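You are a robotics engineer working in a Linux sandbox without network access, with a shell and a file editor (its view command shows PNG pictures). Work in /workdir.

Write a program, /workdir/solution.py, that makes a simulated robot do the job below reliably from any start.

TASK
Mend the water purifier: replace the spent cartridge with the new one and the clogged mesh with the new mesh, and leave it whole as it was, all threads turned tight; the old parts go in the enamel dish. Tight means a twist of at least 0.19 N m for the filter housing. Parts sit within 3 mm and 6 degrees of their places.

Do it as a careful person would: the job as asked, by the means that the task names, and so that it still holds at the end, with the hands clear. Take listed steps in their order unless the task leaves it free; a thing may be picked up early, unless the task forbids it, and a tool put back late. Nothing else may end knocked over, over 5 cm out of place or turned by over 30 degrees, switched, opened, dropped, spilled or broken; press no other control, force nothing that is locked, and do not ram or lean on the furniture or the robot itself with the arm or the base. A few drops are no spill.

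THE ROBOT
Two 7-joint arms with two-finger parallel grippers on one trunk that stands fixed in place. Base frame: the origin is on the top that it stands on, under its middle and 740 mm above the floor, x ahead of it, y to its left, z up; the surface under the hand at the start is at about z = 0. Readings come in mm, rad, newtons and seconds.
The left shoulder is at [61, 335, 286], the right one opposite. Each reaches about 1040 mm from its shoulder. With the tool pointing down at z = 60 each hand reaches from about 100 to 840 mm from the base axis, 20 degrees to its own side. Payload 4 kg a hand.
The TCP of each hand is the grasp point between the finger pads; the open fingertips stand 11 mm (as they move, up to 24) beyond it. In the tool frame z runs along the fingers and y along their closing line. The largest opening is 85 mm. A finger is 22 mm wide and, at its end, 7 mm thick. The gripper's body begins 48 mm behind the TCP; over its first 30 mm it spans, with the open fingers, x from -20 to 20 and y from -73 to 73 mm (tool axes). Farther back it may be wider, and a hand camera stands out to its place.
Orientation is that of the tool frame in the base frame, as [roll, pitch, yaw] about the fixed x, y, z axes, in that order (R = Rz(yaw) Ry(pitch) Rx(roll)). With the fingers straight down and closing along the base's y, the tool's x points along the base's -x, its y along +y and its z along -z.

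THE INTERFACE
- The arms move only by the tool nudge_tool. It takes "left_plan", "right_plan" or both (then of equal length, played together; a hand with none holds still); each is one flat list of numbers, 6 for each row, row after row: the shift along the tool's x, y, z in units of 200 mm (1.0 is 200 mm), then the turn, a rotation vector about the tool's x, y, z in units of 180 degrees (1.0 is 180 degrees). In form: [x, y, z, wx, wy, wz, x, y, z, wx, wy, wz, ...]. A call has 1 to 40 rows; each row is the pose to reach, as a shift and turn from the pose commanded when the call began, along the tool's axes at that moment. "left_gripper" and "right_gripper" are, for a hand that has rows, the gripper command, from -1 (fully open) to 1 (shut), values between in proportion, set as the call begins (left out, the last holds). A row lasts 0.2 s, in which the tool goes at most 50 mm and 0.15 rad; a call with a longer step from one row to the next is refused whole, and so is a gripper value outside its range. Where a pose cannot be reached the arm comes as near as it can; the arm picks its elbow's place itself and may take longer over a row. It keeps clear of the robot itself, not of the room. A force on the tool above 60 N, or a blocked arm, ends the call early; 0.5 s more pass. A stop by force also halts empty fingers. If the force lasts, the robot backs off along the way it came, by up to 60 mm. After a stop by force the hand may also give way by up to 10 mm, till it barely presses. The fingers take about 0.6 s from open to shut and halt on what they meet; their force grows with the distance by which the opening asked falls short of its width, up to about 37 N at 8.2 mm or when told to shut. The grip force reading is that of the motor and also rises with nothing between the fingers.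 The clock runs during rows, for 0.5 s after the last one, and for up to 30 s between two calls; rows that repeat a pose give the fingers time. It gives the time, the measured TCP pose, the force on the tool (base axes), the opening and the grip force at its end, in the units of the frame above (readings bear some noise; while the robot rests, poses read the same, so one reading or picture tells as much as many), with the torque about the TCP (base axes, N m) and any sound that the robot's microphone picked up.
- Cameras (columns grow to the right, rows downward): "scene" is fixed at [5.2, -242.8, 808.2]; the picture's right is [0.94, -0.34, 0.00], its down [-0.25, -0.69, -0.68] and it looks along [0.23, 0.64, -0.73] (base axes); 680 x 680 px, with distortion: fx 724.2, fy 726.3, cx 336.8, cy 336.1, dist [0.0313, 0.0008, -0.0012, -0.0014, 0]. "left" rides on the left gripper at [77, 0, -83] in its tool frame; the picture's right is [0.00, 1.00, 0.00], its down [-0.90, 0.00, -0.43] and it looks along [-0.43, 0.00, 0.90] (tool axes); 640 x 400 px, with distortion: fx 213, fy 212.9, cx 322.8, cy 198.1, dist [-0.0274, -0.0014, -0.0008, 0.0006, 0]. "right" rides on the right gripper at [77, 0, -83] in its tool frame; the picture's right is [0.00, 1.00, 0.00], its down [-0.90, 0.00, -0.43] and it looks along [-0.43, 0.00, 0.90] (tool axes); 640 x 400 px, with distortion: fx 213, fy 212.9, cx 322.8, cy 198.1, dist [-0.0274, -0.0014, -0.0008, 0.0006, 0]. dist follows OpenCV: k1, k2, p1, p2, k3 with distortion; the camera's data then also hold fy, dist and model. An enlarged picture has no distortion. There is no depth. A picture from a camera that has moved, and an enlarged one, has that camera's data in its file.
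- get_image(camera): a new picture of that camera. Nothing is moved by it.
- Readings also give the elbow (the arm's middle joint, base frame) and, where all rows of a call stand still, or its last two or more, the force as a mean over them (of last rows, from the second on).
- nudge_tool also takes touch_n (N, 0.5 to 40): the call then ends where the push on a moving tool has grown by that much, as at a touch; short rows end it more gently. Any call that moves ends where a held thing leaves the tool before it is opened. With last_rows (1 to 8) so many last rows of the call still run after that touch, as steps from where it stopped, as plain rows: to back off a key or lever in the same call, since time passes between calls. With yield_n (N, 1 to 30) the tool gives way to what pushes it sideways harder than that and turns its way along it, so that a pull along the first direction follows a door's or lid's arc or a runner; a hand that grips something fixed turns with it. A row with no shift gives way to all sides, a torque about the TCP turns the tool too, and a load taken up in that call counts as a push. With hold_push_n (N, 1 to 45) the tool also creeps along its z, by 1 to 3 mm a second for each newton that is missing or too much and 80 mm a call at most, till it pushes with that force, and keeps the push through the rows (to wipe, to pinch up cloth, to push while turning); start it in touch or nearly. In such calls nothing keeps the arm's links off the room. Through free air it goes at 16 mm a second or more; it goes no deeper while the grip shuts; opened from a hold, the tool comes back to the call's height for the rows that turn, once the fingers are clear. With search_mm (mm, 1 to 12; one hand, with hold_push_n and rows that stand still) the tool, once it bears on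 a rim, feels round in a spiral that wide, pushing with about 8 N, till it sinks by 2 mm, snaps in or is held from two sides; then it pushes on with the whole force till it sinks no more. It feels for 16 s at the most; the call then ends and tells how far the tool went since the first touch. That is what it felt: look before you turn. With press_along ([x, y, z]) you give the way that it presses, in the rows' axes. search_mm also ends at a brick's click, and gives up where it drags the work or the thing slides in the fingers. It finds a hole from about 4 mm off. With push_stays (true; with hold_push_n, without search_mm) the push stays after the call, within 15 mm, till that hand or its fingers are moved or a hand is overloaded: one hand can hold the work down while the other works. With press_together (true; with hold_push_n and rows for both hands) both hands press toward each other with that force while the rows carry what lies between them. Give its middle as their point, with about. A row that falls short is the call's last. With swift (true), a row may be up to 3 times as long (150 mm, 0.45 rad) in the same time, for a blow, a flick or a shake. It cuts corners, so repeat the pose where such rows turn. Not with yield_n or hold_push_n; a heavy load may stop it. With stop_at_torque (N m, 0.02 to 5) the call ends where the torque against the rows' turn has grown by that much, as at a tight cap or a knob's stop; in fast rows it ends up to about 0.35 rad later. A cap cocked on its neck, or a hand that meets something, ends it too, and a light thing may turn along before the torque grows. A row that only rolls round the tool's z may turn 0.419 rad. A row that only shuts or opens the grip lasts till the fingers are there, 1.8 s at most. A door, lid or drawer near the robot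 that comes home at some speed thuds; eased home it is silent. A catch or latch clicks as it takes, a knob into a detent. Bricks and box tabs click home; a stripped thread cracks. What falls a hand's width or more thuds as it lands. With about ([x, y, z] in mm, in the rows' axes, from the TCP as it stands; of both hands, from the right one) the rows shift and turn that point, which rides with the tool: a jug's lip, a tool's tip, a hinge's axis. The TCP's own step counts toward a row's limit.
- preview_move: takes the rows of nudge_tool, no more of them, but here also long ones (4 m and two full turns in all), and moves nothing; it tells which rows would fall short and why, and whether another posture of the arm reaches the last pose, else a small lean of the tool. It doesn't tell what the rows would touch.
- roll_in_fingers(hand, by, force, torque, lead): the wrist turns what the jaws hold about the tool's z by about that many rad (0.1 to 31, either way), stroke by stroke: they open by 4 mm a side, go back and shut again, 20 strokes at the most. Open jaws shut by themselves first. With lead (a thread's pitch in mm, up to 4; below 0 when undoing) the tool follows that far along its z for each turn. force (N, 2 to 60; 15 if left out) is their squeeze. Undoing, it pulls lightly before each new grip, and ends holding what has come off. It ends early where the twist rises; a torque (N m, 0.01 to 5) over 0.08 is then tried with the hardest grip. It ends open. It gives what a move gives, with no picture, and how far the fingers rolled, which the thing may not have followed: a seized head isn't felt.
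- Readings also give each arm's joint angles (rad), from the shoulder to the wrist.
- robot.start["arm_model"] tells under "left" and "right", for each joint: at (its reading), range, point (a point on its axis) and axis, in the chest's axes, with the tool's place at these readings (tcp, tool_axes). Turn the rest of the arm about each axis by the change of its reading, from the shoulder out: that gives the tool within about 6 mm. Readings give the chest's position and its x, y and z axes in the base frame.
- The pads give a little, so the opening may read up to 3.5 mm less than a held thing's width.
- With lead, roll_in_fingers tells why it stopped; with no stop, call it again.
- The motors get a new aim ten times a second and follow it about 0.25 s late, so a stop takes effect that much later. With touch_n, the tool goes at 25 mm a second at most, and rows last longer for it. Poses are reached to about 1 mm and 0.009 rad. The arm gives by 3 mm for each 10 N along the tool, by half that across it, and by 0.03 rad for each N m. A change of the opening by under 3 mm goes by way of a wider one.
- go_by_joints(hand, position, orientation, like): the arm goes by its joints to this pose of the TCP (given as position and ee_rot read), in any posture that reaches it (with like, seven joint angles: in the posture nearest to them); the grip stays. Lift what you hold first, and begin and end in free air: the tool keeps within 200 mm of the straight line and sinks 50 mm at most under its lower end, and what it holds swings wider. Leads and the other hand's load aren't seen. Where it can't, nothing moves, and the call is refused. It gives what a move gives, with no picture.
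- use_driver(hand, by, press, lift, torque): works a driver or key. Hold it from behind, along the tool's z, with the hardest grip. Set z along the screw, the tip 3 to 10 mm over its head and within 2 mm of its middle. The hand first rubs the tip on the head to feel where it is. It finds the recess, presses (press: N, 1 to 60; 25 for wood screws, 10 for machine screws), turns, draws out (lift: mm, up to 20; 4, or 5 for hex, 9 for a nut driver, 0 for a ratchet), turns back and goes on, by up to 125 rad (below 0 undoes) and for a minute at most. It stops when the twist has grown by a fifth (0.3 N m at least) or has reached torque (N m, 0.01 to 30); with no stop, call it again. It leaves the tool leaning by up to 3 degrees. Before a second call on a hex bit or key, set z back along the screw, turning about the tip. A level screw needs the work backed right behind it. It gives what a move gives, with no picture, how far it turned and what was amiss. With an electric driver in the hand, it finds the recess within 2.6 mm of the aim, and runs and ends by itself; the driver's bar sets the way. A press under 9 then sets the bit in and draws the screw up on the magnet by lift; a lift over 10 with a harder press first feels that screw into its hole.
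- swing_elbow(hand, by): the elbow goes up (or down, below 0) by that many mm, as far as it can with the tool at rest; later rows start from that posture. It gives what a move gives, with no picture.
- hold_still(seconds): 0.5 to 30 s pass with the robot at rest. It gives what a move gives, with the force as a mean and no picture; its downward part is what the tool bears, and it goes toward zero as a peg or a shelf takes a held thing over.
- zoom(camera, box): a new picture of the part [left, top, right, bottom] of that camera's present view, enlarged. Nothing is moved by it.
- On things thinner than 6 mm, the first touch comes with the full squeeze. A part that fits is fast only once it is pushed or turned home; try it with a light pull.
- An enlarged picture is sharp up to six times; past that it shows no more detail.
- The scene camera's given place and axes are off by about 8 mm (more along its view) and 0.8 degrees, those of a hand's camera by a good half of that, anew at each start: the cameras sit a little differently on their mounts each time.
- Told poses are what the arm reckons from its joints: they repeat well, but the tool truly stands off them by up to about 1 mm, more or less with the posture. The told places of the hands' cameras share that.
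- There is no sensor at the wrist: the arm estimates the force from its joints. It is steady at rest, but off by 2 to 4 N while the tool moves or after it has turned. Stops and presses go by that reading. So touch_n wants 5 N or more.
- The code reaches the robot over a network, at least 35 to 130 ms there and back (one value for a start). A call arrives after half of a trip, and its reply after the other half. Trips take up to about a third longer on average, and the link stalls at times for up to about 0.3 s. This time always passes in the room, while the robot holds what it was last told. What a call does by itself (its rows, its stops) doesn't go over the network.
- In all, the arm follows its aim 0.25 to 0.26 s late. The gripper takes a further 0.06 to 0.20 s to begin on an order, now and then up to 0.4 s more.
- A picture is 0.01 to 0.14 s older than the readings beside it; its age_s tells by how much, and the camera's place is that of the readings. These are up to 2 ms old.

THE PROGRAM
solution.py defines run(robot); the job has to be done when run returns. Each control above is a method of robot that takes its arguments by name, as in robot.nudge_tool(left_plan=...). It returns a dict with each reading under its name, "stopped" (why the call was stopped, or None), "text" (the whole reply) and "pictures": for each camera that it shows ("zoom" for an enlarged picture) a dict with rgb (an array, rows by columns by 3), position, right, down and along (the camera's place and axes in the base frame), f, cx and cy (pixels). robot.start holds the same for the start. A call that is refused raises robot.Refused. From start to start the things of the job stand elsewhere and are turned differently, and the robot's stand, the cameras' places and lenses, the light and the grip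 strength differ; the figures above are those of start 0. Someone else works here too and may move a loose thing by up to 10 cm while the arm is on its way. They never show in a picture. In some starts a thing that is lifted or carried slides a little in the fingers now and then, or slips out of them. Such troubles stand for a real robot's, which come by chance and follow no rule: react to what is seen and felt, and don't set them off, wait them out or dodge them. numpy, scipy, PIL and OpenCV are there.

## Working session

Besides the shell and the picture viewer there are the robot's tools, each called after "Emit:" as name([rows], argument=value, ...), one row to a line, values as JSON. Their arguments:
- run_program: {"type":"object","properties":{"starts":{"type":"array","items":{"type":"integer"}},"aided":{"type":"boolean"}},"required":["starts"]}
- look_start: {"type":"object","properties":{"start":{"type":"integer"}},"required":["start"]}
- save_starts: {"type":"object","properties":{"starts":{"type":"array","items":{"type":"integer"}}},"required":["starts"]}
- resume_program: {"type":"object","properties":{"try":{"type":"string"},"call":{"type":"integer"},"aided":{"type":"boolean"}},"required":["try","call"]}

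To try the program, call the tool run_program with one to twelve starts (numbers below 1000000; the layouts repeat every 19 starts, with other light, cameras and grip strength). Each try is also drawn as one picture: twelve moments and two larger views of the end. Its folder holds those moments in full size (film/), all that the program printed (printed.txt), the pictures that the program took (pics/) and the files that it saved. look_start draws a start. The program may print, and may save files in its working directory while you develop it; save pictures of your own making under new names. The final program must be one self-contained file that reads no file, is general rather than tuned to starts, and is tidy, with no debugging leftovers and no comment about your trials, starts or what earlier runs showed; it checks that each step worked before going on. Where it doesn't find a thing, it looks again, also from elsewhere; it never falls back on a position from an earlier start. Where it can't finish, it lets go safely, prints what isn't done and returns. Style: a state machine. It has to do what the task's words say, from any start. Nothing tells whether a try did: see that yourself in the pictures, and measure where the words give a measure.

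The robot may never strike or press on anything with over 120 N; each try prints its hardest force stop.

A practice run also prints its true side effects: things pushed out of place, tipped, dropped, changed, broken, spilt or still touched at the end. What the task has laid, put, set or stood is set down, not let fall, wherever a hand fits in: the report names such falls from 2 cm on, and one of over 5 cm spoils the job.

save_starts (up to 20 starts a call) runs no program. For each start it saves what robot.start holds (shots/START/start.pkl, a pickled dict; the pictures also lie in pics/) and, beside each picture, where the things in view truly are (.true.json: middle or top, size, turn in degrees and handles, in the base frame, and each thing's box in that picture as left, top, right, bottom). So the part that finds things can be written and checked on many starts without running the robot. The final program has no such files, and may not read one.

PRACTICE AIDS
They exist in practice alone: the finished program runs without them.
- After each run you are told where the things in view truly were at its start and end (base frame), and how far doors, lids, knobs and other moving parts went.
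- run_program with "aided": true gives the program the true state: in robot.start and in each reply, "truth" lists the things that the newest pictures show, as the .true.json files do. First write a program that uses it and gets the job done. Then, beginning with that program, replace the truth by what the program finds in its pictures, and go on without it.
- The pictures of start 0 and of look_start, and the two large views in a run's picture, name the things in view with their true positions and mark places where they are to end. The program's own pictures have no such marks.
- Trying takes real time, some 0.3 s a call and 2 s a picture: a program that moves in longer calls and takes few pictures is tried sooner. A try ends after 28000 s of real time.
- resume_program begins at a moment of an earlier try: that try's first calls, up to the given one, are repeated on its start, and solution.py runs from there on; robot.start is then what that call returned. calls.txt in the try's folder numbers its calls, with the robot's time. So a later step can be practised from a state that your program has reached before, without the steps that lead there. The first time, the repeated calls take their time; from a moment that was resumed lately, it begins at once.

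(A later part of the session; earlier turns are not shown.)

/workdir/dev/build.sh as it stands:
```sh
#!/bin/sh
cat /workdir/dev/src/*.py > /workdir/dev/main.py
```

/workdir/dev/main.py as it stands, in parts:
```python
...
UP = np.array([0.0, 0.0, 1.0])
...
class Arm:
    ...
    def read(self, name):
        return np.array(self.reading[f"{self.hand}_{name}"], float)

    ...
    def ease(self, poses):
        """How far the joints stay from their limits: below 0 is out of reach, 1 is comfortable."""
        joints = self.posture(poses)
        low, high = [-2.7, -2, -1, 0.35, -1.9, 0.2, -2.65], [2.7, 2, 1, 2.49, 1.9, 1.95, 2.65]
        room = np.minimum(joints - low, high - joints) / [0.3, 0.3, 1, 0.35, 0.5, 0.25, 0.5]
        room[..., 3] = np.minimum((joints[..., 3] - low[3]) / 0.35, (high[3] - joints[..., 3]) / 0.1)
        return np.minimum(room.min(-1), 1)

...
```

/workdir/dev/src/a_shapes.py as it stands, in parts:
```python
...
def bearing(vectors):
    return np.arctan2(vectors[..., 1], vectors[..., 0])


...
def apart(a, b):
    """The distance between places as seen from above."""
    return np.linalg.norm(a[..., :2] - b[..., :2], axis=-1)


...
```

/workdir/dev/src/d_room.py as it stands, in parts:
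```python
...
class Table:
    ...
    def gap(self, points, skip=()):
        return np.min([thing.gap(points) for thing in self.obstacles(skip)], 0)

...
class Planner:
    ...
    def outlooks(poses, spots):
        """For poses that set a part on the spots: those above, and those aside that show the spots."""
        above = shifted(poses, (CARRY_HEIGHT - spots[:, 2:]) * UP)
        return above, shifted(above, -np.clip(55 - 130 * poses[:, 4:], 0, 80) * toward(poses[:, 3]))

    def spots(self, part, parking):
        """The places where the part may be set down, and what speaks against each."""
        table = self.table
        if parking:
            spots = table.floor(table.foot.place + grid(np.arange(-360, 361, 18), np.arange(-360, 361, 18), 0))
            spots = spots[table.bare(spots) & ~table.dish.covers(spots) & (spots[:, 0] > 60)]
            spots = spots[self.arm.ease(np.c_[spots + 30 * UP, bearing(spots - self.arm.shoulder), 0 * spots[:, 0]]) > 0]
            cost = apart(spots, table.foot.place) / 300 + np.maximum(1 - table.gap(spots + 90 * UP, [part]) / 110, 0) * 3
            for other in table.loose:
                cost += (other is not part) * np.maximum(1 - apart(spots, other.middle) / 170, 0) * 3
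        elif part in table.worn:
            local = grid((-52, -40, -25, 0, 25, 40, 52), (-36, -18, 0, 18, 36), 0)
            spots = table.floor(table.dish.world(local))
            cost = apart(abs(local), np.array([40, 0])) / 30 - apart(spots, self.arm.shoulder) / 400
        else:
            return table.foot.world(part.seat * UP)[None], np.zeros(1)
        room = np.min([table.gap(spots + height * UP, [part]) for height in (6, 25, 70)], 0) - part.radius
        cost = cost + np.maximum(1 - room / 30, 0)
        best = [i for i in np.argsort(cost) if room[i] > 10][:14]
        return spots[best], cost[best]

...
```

```bash
cd /workdir; cat dev/wrap.py dev/util.py dev/layouts.py dev/t4.py
```

```text
"""dev wrapper: logs calls, fits and truth; saves snapshots"""
import sys, time, pickle, copy, traceback, os, shutil
import numpy as np, cv2
sys.path.insert(0,'/workdir/dev')
import main as M
from scipy.spatial.transform import Rotation as Rot
NAMES={'new cartridge':'cartridge','new mesh':'mesh','leaflet':'water purifier leaflet','purifier':'purifier foot'}
f=lambda v,d=1:'['+','.join(f'{a:.{d}f}' for a in v)+']'
class Robot:
    def __init__(s,r,log): s.r=r; s.start=r.start; s.Refused=r.Refused; s.log=log; s.n=0; s.truth={}; s.t=0; s.note(r.start); s.job=None
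    def note(s,r):
        s.t=r.get('t',s.t)
        for o in r.get('truth') or []:
            if 'centre' in o: s.truth[o['name']]=dict(o,n=s.n)
    def __getattr__(s,name):
        def call(**k):
            s.n+=1
            try: r=getattr(s.r,name)(**k)
            except s.r.Refused as e: s.log(f'#{s.n} {name} REFUSED {str(e)[:300]}'); raise
            s.note(r); h=s.job.arm.hand if s.job else 'right'
            ex={a:b for a,b in r.items() if not(a.startswith(('left_','right_','chest','stopped ','stops so')) or a in('text','pictures','truth','t') or 'joints allow' in a) and b is not None}
            if name=='preview_move':
                if any('fall short' in a for a in r): s.log(f'#{s.n} preview SHORT {str(ex)[:400]}')
            elif h+'_position' in r:
                R=Rot.from_euler('xyz',r[h+'_ee_rot']).as_matrix(); o={a.replace(h+'_',''):(len(b)//6 if a.endswith('plan') else round(b,2)) for a,b in k.items() if a.endswith('plan') or isinstance(b,(int,float))}
                s.log(f"  #{s.n} {name[:5]} {str(o).replace(' ','').replace(chr(39),'')} {f(r[h+'_position'])} h{np.arctan2(R[0,1],-R[1,1]):.3f} l{np.arctan2(-R[2,0],-R[2,2]):.3f} F{f(r.get(h+'_mean force',r[h+'_wrist_force']))} Tz{r[h+'_wrist_torque'][2]} w{r[h+'_grip_width']} q3 {r[h+'_joint angles'][2]:.2f} "+(str(ex).replace("the force on the tool changed by as much as was asked; the commanded pose now lies on the row's line, as far along as the tool got",'touch')[:300] if ex else ''))
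            return r
        return call
def slim(v):
    v=copy.copy(v); v.slopes={}; v.likenesses={}; v.__dict__.pop('clear',None); v.rgb=None; return v
def instrument(robot):
    out=open('log.txt','w'); t0=time.time(); os.makedirs('snap',exist_ok=True); shutil.copy('/workdir/dev/main.py','main_used.py')
    def log(x): out.write(f'{rb.t:5.0f} {x}\n'); out.flush()
    rb=Robot(robot,log); count=[0,0]; depth=[0]
    def err(t):
        o=rb.truth.get(NAMES.get(t.name,t.name))
        if not o: return ''
        m=t.world([20,2.5,56]) if t.name=='purifier' else t.middle
        return f" err{f(m-o['centre'])} tilt{o['tilt']}"+(f" yaw{o['yaw']:.0f}" if not isinstance(t,M.Part) else '')+('' if o['n']==rb.n else '(old)')
    def desc(t): return f"{t.name} {f(t.place)} "+(f"ax{f(t.axes[:,2],3)}" if isinstance(t,M.Part) else f"yaw{np.degrees(M.bearing(t.axes[:,0])):.1f}")+err(t)
    def snap(kind,**k):
        count[0]+=1; k['views']=[slim(v) for v in k['views']]; pickle.dump(dict(k,kind=kind,truth=rb.truth,n=rb.n),open(f'snap/s{count[0]:03d}.pkl','wb')); return count[0]
    look=M.Arm.look
    def look2(self,*a,**k):
        v=look(self,*a,**k); count[1]+=1; v.file=f'v{count[1]:03d}.png'; v.tool=(self.place,self.axes,self.opening); cv2.imwrite('snap/'+v.file,v.rgb[:,:,::-1]); return v
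    M.Arm.look=look2
    st=lambda things:[(t.name,t.place.copy(),t.axes.copy()) for t in things]
    fit,search,cal=M.fit,M.search,M.calibrate
    def fit2(body,views,screens,span):
        if depth[0]: return fit(body,views,screens,span)
        i=snap('fit',things=st(body.things),pivot=body.pivot,frame=body.frame,views=views,screens=st(screens),span=span,by=sys._getframe(1).f_code.co_name); p=body.things[0].place
        q=fit(body,views,screens,span); log(f's{i} {sys._getframe(1).f_code.co_name} {views[-1].file[:4]} q{q:.2f} d{f((body.things[0].place-p)@body.frame)} '+desc(body.things[0])+(' | '+body.things[-1].name+err(body.things[-1]) if len(body.things)>1 else '')); return q
    def search2(things,views,screens,options):
        i=snap('search',things=st(things),views=views,screens=st(screens)); depth[0]+=1; t=time.time()
        q=search(things,views,screens,options); depth[0]-=1; log(f's{i} SEARCH {len(views)} views q{f(q,2)} {time.time()-t:.0f}s '+desc(things[0])); return q
    def cal2(camera,things,views,screens):
        i=snap('cal',things=st(things),views=views,screens=st(screens)); depth[0]+=1
        q=cal(camera,things,views,screens); depth[0]-=1; log(f's{i} CAL {len(views)} q{q:.2f} {f(camera.error*[1,1,1,1e3,1e3,1e3,1e3])} '+desc(things[-1])); return q
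    M.fit,M.search,M.calibrate=fit2,search2,cal2
    for s in M.State:
        n=s.name.lower()
        if hasattr(M.Job,n) and n!='choose':
            def mk(fn,n):
                def g(self):
                    log(f'== {n.upper()} {self.part.name if self.part else ""} (after call {rb.n}, real {time.time()-t0:.0f}s)')
                    r=[(o,o.robot) for o in (self,self.arm,self.idle)]; ov=self.table.overviews
                    for o,_ in r: o.robot=None
                    self.table.overviews=[slim(v) for v in ov]; pickle.dump(self,open(f'snap/job{rb.n:04d}_{n}.pkl','wb')); self.table.overviews=ov
                    for o,x in r: o.robot=x
                    try: return fn(self)
                    except M.Setback as e: log(f'!! SETBACK {e}'); raise
                return g
            setattr(M.Job,n,mk(getattr(M.Job,n),n))
    return rb,log
def run(robot,job_file=None,state=None,hook=None):
    rb,log=instrument(robot)
    try:
        if job_file:
            job=pickle.load(open(job_file,'rb')); r=robot.hold_still(seconds=.5)
            for o in (job,job.arm,job.idle): o.robot=rb
            job.arm.reading=job.idle.reading=r; job.arm.sync()
            for v in job.table.overviews: v.rgb=cv2.imread(os.path.dirname(job_file)+'/'+v.file)[:,:,::-1].copy()
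            first=[state or 'CHOOSE']; prep=M.Job.prepare
            M.Job.prepare=lambda self:M.State[first.pop()] if first else prep(self)
        else: job=M.Job(rb)
        rb.job=job
        if hook: hook(job,rb,log)
        job.run(); log('END '+str(job.undone()))
    except Exception: log('CRASH '+traceback.format_exc())
    print(' '*3000)
import sys; sys.path.insert(0,'/workdir/dev')
import main as M, numpy as np, cv2, pickle, glob, time
from main import *
np.set_printoptions(precision=2,suppress=True,linewidth=170)
def tile(ims,cols,w,h=None,out='/workdir/view/a.png'):
    o=[]; h=h or w
    for im in ims:
        k=min(w/im.shape[1],h/im.shape[0]); im=cv2.resize(im,None,fx=k,fy=k,interpolation=cv2.INTER_AREA)[:h,:w]
        o.append(np.pad(im,((0,h-im.shape[0]),(0,w-im.shape[1]),(0,0))))
    while len(o)%cols: o.append(o[0]*0)
    cv2.imwrite(out,np.vstack([np.hstack(o[i:i+cols]) for i in range(0,len(o),cols)]))
def draw(view,groups,screens=(),crop=False,text='',k=2):
    im=view.rgb[:,:,::-1].copy(); im[~view.clear,2]=np.maximum(im[~view.clear,2],70)
    im=cv2.resize(im,None,fx=k,fy=k,interpolation=cv2.INTER_CUBIC); allp=[]
    for g in groups:
        o=Outline(view,g,[s for s in screens if s not in g]); px=o.spots.copy(); o.snap(1); allp+=list(px)
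        for q,a,b in zip(px,o.misses(o.points),o.weights):
            cv2.circle(im,tuple(np.round((q+.5)*k-.5).astype(int)),1,(0,255,0) if b>.3 and abs(a)<1.3 else (0,0,255),-1)
    if crop and allp:
        px=np.array(allp); lo=np.maximum(px.min(0)*k-30,0).astype(int); hi=(px.max(0)*k+30).astype(int); im=im[lo[1]:hi[1],lo[0]:hi[0]].copy()
    cv2.putText(im,text,(5,28),0,.9,(0,255,255),2)
    return im
def old_view(f,cam,hand='right'):
    d=pickle.load(open(f,'rb')); r=d['read']; R=Rotation.from_euler('xyz',r[hand+'_ee_rot']).as_matrix(); b=hand_balls(r[hand+'_grip_width']); b=b[b[:,2]>-80]
    v=View(d['pic'],cam,np.c_[b[:,:3]@R.T+r[hand+'_position'],b[:,3]]); v.truth={o['name']:o for o in d['truth'] if 'centre' in o}; v.tool=(np.array(r[hand+'_position']),R); return v
import json,glob,pickle,numpy as np,cv2
def things(s):
    d={}
    for f in sorted(glob.glob(f'/workdir/shots/{s}/pics/*.true.json')):
        for o in json.load(open(f))['things']:
            if 'centre' in o: d[o['name']]=o
    return d
if __name__=='__main__':
    ims=[]
    for s in range(19):
        d=things(s); st=pickle.load(open(f'/workdir/shots/{s}/start.pkl','rb'))
        im=np.full((330,400,3),255,np.uint8); k=.33
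        P=lambda p:(int(200-p[1]*k),int(270-p[0]*k))
        for y in (-330,330): cv2.circle(im,P((60,y)),int(46*k),(120,120,120),-1)
        cv2.circle(im,P((0,0)),3,(0,0,0),-1)
        for n,o in d.items():
            c=np.array(o['centre'][:2]); a=np.radians(o['yaw']); sx,sy=o['size'][:2]
            R=np.array([[np.cos(a),-np.sin(a)],[np.sin(a),np.cos(a)]])
            col={'cartridge':(200,0,0),'mesh':(0,160,0),'filter housing':(0,0,220),'blue tray':(220,180,100),'enamel dish':(0,170,220)}.get(n,(80,80,80))
            if n in('cartridge','mesh','filter housing'): cv2.circle(im,P(c),int(sx/2*k),col,-1)
            else: cv2.polylines(im,[np.array([P(c+R@[i*sx/2,j*sy/2]) for i,j in((1,1),(1,-1),(-1,-1),(-1,1))])],True,col,1)
        c=st['pictures']['scene']; cv2.arrowedLine(im,P(c['position']),P(np.array(c['position'])+120*np.array(c['along'])),(200,0,200),1)
        for h in('left','right'): cv2.drawMarker(im,P(st[h+'_position']),(0,0,0),cv2.MARKER_CROSS,8)
        cv2.putText(im,str(s),(4,18),0,.6,(0,0,0),2); cv2.rectangle(im,(0,0),(399,329),(0,0,0),1)
        ims.append(im); print(s,sorted(d),np.round(c['position']),st['left_position'],st['right_position'])
    ims.append(ims[0]*0)
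    cv2.imwrite('/workdir/view/layouts.png',np.vstack([np.hstack(ims[i:i+5]) for i in range(0,20,5)]))
# offline planner check on the true layouts
from util import *
from layouts import things
import sys
for s in range(19):
    class R:
        start=pickle.load(open(f'/workdir/shots/{s}/start.pkl','rb')); Refused=KeyError
        def preview_move(**k): return {}
    j=Job(R); T=things(s); t=j.table; a=j.arm; P=j.planner
    def at(pose): a.reading=dict(a.reading,right_position=pose[:3],right_ee_rot=Rotation.from_matrix(tool_axes(pose)).as_euler('xyz')); a.sync()
    at(j.viewpoint(*OVERVIEWS[0],350))
    T.setdefault('blue tray',dict(centre={1:[295,-305],9:[130,-110]}.get(s),yaw=-90 if s==1 else -135,foot_top_z=[0])); T.setdefault('enamel dish',dict(centre=[250,320],yaw=-90,foot_top_z=[0]))
    for th,n in ((t.foot,'filter housing'),(t.leaflet,'water purifier leaflet'),(t.dish,'enamel dish'),(t.tray,'blue tray'),(t.cartridge,'cartridge'),(t.mesh,'mesh')):
        th.place=np.array([*T[n]['centre'][:2],0 if th is t.foot else T[n]['foot_top_z'][0]],float); th.axes=np.eye(3) if isinstance(th,Part) else turned(np.radians(T[n]['yaw']))
    for p in t.mounted: t.mount(p,p.seat)
    t.unknown=set(); t.missing=set(); t.bare=lambda p:np.ones(len(p),bool)
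    t0=time.time(); out=[]
    try:
        h,sw,way=P.strokes(1); at(way[-1]); out.append(f'sweep {sw:.1f}')
        for part,park in ((t.housing,1),(t.retainer,1),(t.worn[1],0),(t.worn[0],0),*[(p,0) for p in t.wanted]):
            lean,h,way=P.pick(part,park)
            if part is t.housing and park: lean=0
            g=P.grips(part,lean,np.array([h])); hold=Hold(part,g[0,:3],tool_axes(g[0])); c=P.clearance(g,hand_balls(part.width+PLAY),[part]+t.mounted)[0]; t.unmount(part); t.held=part
            at(shifted(g[0],(CARRY_HEIGHT-part.place[2])*UP)); spot,h2,way=P.deliver(hold,park); at(way[-1]); part.place=spot; t.held=None
            if not park and part in t.wanted: t.mount(part,part.seat)
            out.append(f"{part.name.split()[-1][:4]} l{lean} c{c:.0f} e{a.ease(g[0]):.1f}"+(f" ({spot[0]:.0f},{spot[1]:.0f})" if park else ''))
    except Setback as e: out.append('!!'+str(e))
    print(s,f'{time.time()-t0:.0f}s',' | '.join(out),flush=True)
```

```bash
cd /workdir/dev; python - <<'E'
import re
p='src/d_room.py'; s=open(p).read()
s=s.replace("""            spots = spots[self.arm.ease(np.c_[spots + 30 * UP, bearing(spots - self.arm.shoulder), 0 * spots[:, 0]]) > 0]
            cost = apart(spots, table.foot.place) / 300 + np.maximum(1 - table.gap(spots + 90 * UP, [part]) / 110, 0) * 3
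""","""            cost = apart(spots, table.foot.place) / 300 + np.maximum(1 - table.gap(spots + 90 * UP, [part]) / 110, 0) * 3
            poses = np.c_[spots + (part.grip + 10) * UP, bearing(spots - self.arm.shoulder), np.zeros(len(spots))]
            for stage in (poses, *self.outlooks(poses, spots)):
                cost += np.where(self.arm.ease(stage) > 0, (1 - self.arm.ease(stage)) / 2, 9)
""")
open(p,'w').write(s)
E
sh build.sh; python t4.py
```

```text
0 3s sweep 3.9 | hous l0 c54 e1.0 (265,-72) | reta l0 c58 e1.0 (67,180) | mesh l-0.25 c39 e1.0 | cart l-0.5 c36 e1.0 | cart l0 c43 e1.0 | mesh l0 c53 e1.0 | reta l0 c25 e1.0 | hous l0 c69 e1.0
1 3s sweep 2.1 | hous l0 c35 e1.0 (89,153) | reta l0.25 c32 e1.0 (269,-45) | mesh l0 c37 e1.0 | cart l0 c38 e1.0 | cart l0.5 c54 e1.0 | mesh l0 c42 e0.8 | reta l0.25 c27 e1.0 | hous l0 c35 e1.0
2 4s sweep 3.9 | hous l0 c36 e1.0 (354,111) | reta l0 c48 e1.0 (66,165) | mesh l-0.25 c42 e0.9 | cart l0 c35 e1.0 | cart l0 c51 e0.8 | mesh l0.25 c42 e1.0 | reta l0 c25 e1.0 | hous l0 c39 e1.0
3 3s sweep 3.9 | hous l0 c62 e1.0 (77,184) | reta l0 c65 e1.0 (203,310) | mesh l-0.25 c47 e1.0 | cart l-0.5 c29 e1.0 | cart l0.5 c50 e1.0 | mesh l0 c34 e1.0 | reta l0 c25 e1.0 | hous l0 c31 e1.0
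4 4s sweep 3.9 | hous l0 c45 e1.0 (77,166) | reta l0 c53 e1.0 (383,-86) | mesh l0 c39 e1.0 | cart l0 c44 e1.0 | cart l0 c41 e1.0 | mesh l0.25 c53 e1.0 | reta l0 c25 e1.0 | hous l0 c39 e1.0
5 3s sweep 3.9 | hous l0 c57 e1.0 (337,184) | reta l0 c60 e1.0 (445,-212) | mesh l-0.25 c42 e1.0 | cart l-0.25 c54 e1.0 | cart l0.25 c50 e0.6 | mesh l0 c45 e1.0 | reta l0 c25 e1.0 | hous l0 c36 e1.0
6 3s sweep 3.9 | hous l0 c49 e1.0 (333,45) | reta l0 c55 e1.0 (63,171) | mesh l0 c43 e1.0 | cart l-0.25 c36 e1.0 | cart l0.25 c34 e0.6 | mesh l0 c31 e0.5 | reta l0 c25 e1.0 | hous l0 c53 e1.0
7 3s sweep 3.9 | hous l0 c51 e1.0 (247,-91) | reta l0 c51 e1.0 (427,-181) | mesh l-0.25 c47 e1.0 | cart l-0.5 c29 e1.0 | cart l0 c48 e1.0 | mesh l0 c53 e1.0 | reta l0 c25 e1.0 | hous l0 c81 e1.0
8 4s sweep 3.9 | hous l0 c41 e1.0 (73,166) | reta l0 c51 e1.0 (361,112) | mesh l-0.25 c49 e0.9 | cart l0 c40 e1.0 | cart l0 c58 e0.9 | mesh l0.25 c27 e1.0 | reta l0 c25 e1.0 | hous l0 c38 e1.0
9 4s sweep 3.9 | hous l0 c44 e1.0 (223,278) | reta l0 c55 e1.0 (61,206) | mesh l-0.25 c42 e1.0 | cart l0 c43 e1.0 | cart l0 c39 e1.0 | mesh l0.5 c38 e1.0 | reta l0.25 c27 e1.0 | hous l0 c52 e1.0
10 4s sweep 3.9 | hous l0 c54 e1.0 (345,156) | reta l0 c58 e1.0 (75,138) | mesh l-0.25 c47 e1.0 | cart l-0.25 c44 e1.0 | cart l0.75 c36 e1.0 | mesh l0 c55 e0.8 | reta l0 c25 e1.0 | hous l0 c53 e1.0
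11 3s sweep 3.9 | hous l0 c58 e1.0 (189,207) | reta l0 c60 e1.0 (441,117) | mesh l-0.25 c44 e1.0 | cart l-0.5 c29 e1.0 | cart l0 c33 e1.0 | mesh l0.25 c29 e1.0 | reta l0 c25 e1.0 | hous l0 c58 e1.0
12 4s sweep 3.9 | hous l0 c44 e1.0 (189,202) | reta l0 c55 e1.0 (387,58) | mesh l-0.25 c43 e1.0 | cart l0 c42 e1.0 | cart l0.25 c25 e0.8 | mesh l0.75 c22 e1.0 | reta l0 c25 e1.0 | hous l0 c60 e1.0
13 3s sweep 3.9 | hous l0 c57 e1.0 (384,81) | reta l0 c62 e1.0 (204,297) | mesh l-0.25 c42 e1.0 | cart l-0.5 c32 e0.9 | cart l0 c40 e1.0 | mesh l0.5 c51 e1.0 | reta l0 c25 e1.0 | hous l0 c39 e1.0
14 4s sweep 3.9 | hous l0 c44 e1.0 (76,171) | reta l0 c52 e1.0 (382,9) | mesh l-0.25 c48 e0.9 | cart l0 c42 e1.0 | cart l0.5 c37 e0.8 | mesh l0.25 c41 e1.0 | reta l0 c25 e1.0 | hous l0 c34 e1.0
15 3s sweep 3.9 | hous l0 c53 e1.0 (365,-153) | reta l0 c57 e1.0 (77,189) | mesh l-0.25 c46 e1.0 | cart l-0.25 c51 e1.0 | cart l0 c45 e1.0 | mesh l0 c39 e1.0 | reta l0 c25 e1.0 | hous l0 c38 e1.0
16 4s sweep 3.9 | hous l0 c45 e1.0 (233,-81) | reta l0 c53 e1.0 (71,189) | mesh l-0.25 c46 e1.0 | cart l0 c44 e1.0 | cart l0.25 c55 e1.0 | mesh l0 c45 e1.0 | reta l0 c25 e1.0 | hous l0 c58 e1.0
17 4s sweep 3.9 | hous l0 c46 e1.0 (64,165) | reta l0 c53 e1.0 (460,-303) | mesh l-0.25 c39 e1.0 | cart l0 c44 e1.0 | cart l0 c39 e1.0 | mesh l0 c32 e0.9 | reta l0 c25 e1.0 | hous l0 c36 e1.0
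18 3s sweep 3.9 | hous l0 c40 e1.0 (318,98) | reta l0 c52 e1.0 (66,134) | mesh l-0.25 c36 e1.0 | cart l-0.5 c45 e1.0 | cart l0.5 c35 e1.0 | mesh l0.5 c6 e0.9 | reta l0 c25 e1.0 | hous l0 c60 e1.0
```

Emit:
run_program(starts=[0,1,3,8], aided=true)

```text
start 0: the program ran to its end; ended at 592 s after 400 calls; force stops 0; side effects: none; picture: runs/016_start0/film.png
truly, at the start (base frame, mm): purifier foot middle [177.0, 160.0, 56.0], turned -89.0 degrees; cartridge middle [349.0, 188.0, 51.0], turned -157.0 degrees; mesh middle [316.0, 118.0, 40.0], turned -151.0 degrees; filter housing middle [175.0, 180.0, 92.0], turned -89.0 degrees; enamel dish top [291.0, 385.0, 4.0], turned -92.0 degrees; water purifier leaflet middle [535.0, 134.0, 133.0], turned -98.0 degrees; enamel dish middle [291.0, 385.0, 15.0], turned -92.0 degrees; blue tray middle [273.0, -86.0, 6.0], turned -92.0 degrees
truly, at the end (base frame, mm): purifier foot middle [176.0, 161.0, 56.0], turned -90.0 degrees; cartridge middle [175.0, 181.0, 81.0], turned -135.0 degrees; mesh middle [175.0, 181.0, 70.0], turned -130.0 degrees; filter housing middle [175.0, 181.0, 92.0], turned -90.0 degrees; spent cartridge middle [291.0, 425.0, 55.0], turned -124.0 degrees; clogged mesh middle [289.0, 345.0, 44.0], turned -102.0 degrees; enamel dish top [291.0, 385.0, 4.0], turned -92.0 degrees; blue tray middle [273.0, -86.0, 6.0], turned -92.0 degrees; water purifier leaflet middle [535.0, 134.0, 133.0], turned -98.0 degrees

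start 1: the program ran to its end; ended at 751 s after 523 calls; force stops 0; side effects: none; picture: runs/016_start1/film.png
truly, at the start (base frame, mm): purifier foot middle [147.0, -101.0, 56.0], turned -81.0 degrees; cartridge middle [201.0, -339.0, 51.0], turned -126.0 degrees; mesh middle [326.0, -196.0, 40.0], turned -87.0 degrees; filter housing middle [143.0, -81.0, 92.0], turned -81.0 degrees; enamel dish top [262.0, 110.0, 4.0], turned -97.0 degrees; water purifier leaflet middle [524.0, -77.0, 133.0], turned -79.0 degrees; enamel dish middle [262.0, 110.0, 15.0], turned -97.0 degrees
truly, at the end (base frame, mm): purifier foot middle [145.0, -100.0, 56.0], turned -85.0 degrees; mesh middle [142.0, -80.0, 70.0], turned -11.0 degrees; filter housing middle [142.0, -80.0, 92.0], turned -66.0 degrees; spent cartridge middle [258.0, 72.0, 55.0], turned -115.0 degrees; clogged mesh middle [266.0, 150.0, 44.0], turned -115.0 degrees; enamel dish top [262.0, 110.0, 4.0], turned -97.0 degrees; water purifier leaflet middle [524.0, -77.0, 133.0], turned -79.0 degrees; blue tray middle [295.0, -305.0, 6.0], turned -90.0 degrees; enamel dish middle [262.0, 110.0, 15.0], turned -97.0 degrees

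start 3: the program ran to its end; ended at 611 s after 407 calls; force stops 0; side effects: none; picture: runs/016_start3/film.png
truly, at the start (base frame, mm): purifier foot middle [248.0, 184.0, 56.0], turned -120.0 degrees; cartridge middle [102.0, -180.0, 51.0], turned 10.0 degrees; mesh middle [308.0, 47.0, 40.0], turned 33.0 degrees; filter housing middle [257.0, 202.0, 92.0], turned -120.0 degrees; enamel dish top [460.0, 293.0, 4.0], turned -138.0 degrees; water purifier leaflet middle [462.0, -61.0, 133.0], turned -143.0 degrees; blue tray middle [167.0, -23.0, 6.0], turned -135.0 degrees; enamel dish middle [460.0, 293.0, 15.0], turned -138.0 degrees
truly, at the end (base frame, mm): purifier foot middle [248.0, 185.0, 56.0], turned -123.0 degrees; mesh middle [258.0, 203.0, 70.0], turned 31.0 degrees; filter housing middle [258.0, 202.0, 92.0], turned -126.0 degrees; spent cartridge middle [490.0, 321.0, 55.0], turned -176.0 degrees; clogged mesh middle [431.0, 268.0, 44.0], turned -133.0 degrees; enamel dish top [460.0, 293.0, 4.0], turned -138.0 degrees; water purifier leaflet middle [462.0, -61.0, 133.0], turned -143.0 degrees; blue tray middle [167.0, -23.0, 6.0], turned -135.0 degrees

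start 8: the program ran to its end; ended at 869 s after 613 calls; force stops 0; side effects: none; picture: runs/016_start8/film.png
truly, at the start (base frame, mm): purifier foot middle [222.0, 56.0, 56.0], turned -80.0 degrees; cartridge middle [276.0, -168.0, 55.0], turned 52.0 degrees; mesh middle [148.0, -118.0, 40.0], turned -74.0 degrees; filter housing middle [217.0, 76.0, 92.0], turned -80.0 degrees; enamel dish top [286.0, 292.0, 4.0], turned -88.0 degrees; water purifier leaflet middle [515.0, 64.0, 133.0], turned -95.0 degrees; blue tray middle [306.0, -152.0, 6.0], turned -89.0 degrees; enamel dish middle [286.0, 292.0, 15.0], turned -88.0 degrees
truly, at the end (base frame, mm): purifier foot middle [221.0, 60.0, 56.0], turned -82.0 degrees; cartridge middle [217.0, 80.0, 81.0], turned 144.0 degrees; filter housing middle [217.0, 79.0, 92.0], turned -87.0 degrees; spent cartridge middle [288.0, 253.0, 55.0], turned -79.0 degrees; clogged mesh middle [284.0, 333.0, 44.0], turned -112.0 degrees; enamel dish top [286.0, 292.0, 4.0], turned -88.0 degrees; blue tray middle [305.0, -148.0, 6.0], turned -88.0 degrees; water purifier leaflet middle [515.0, 64.0, 133.0], turned -95.0 degrees
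```

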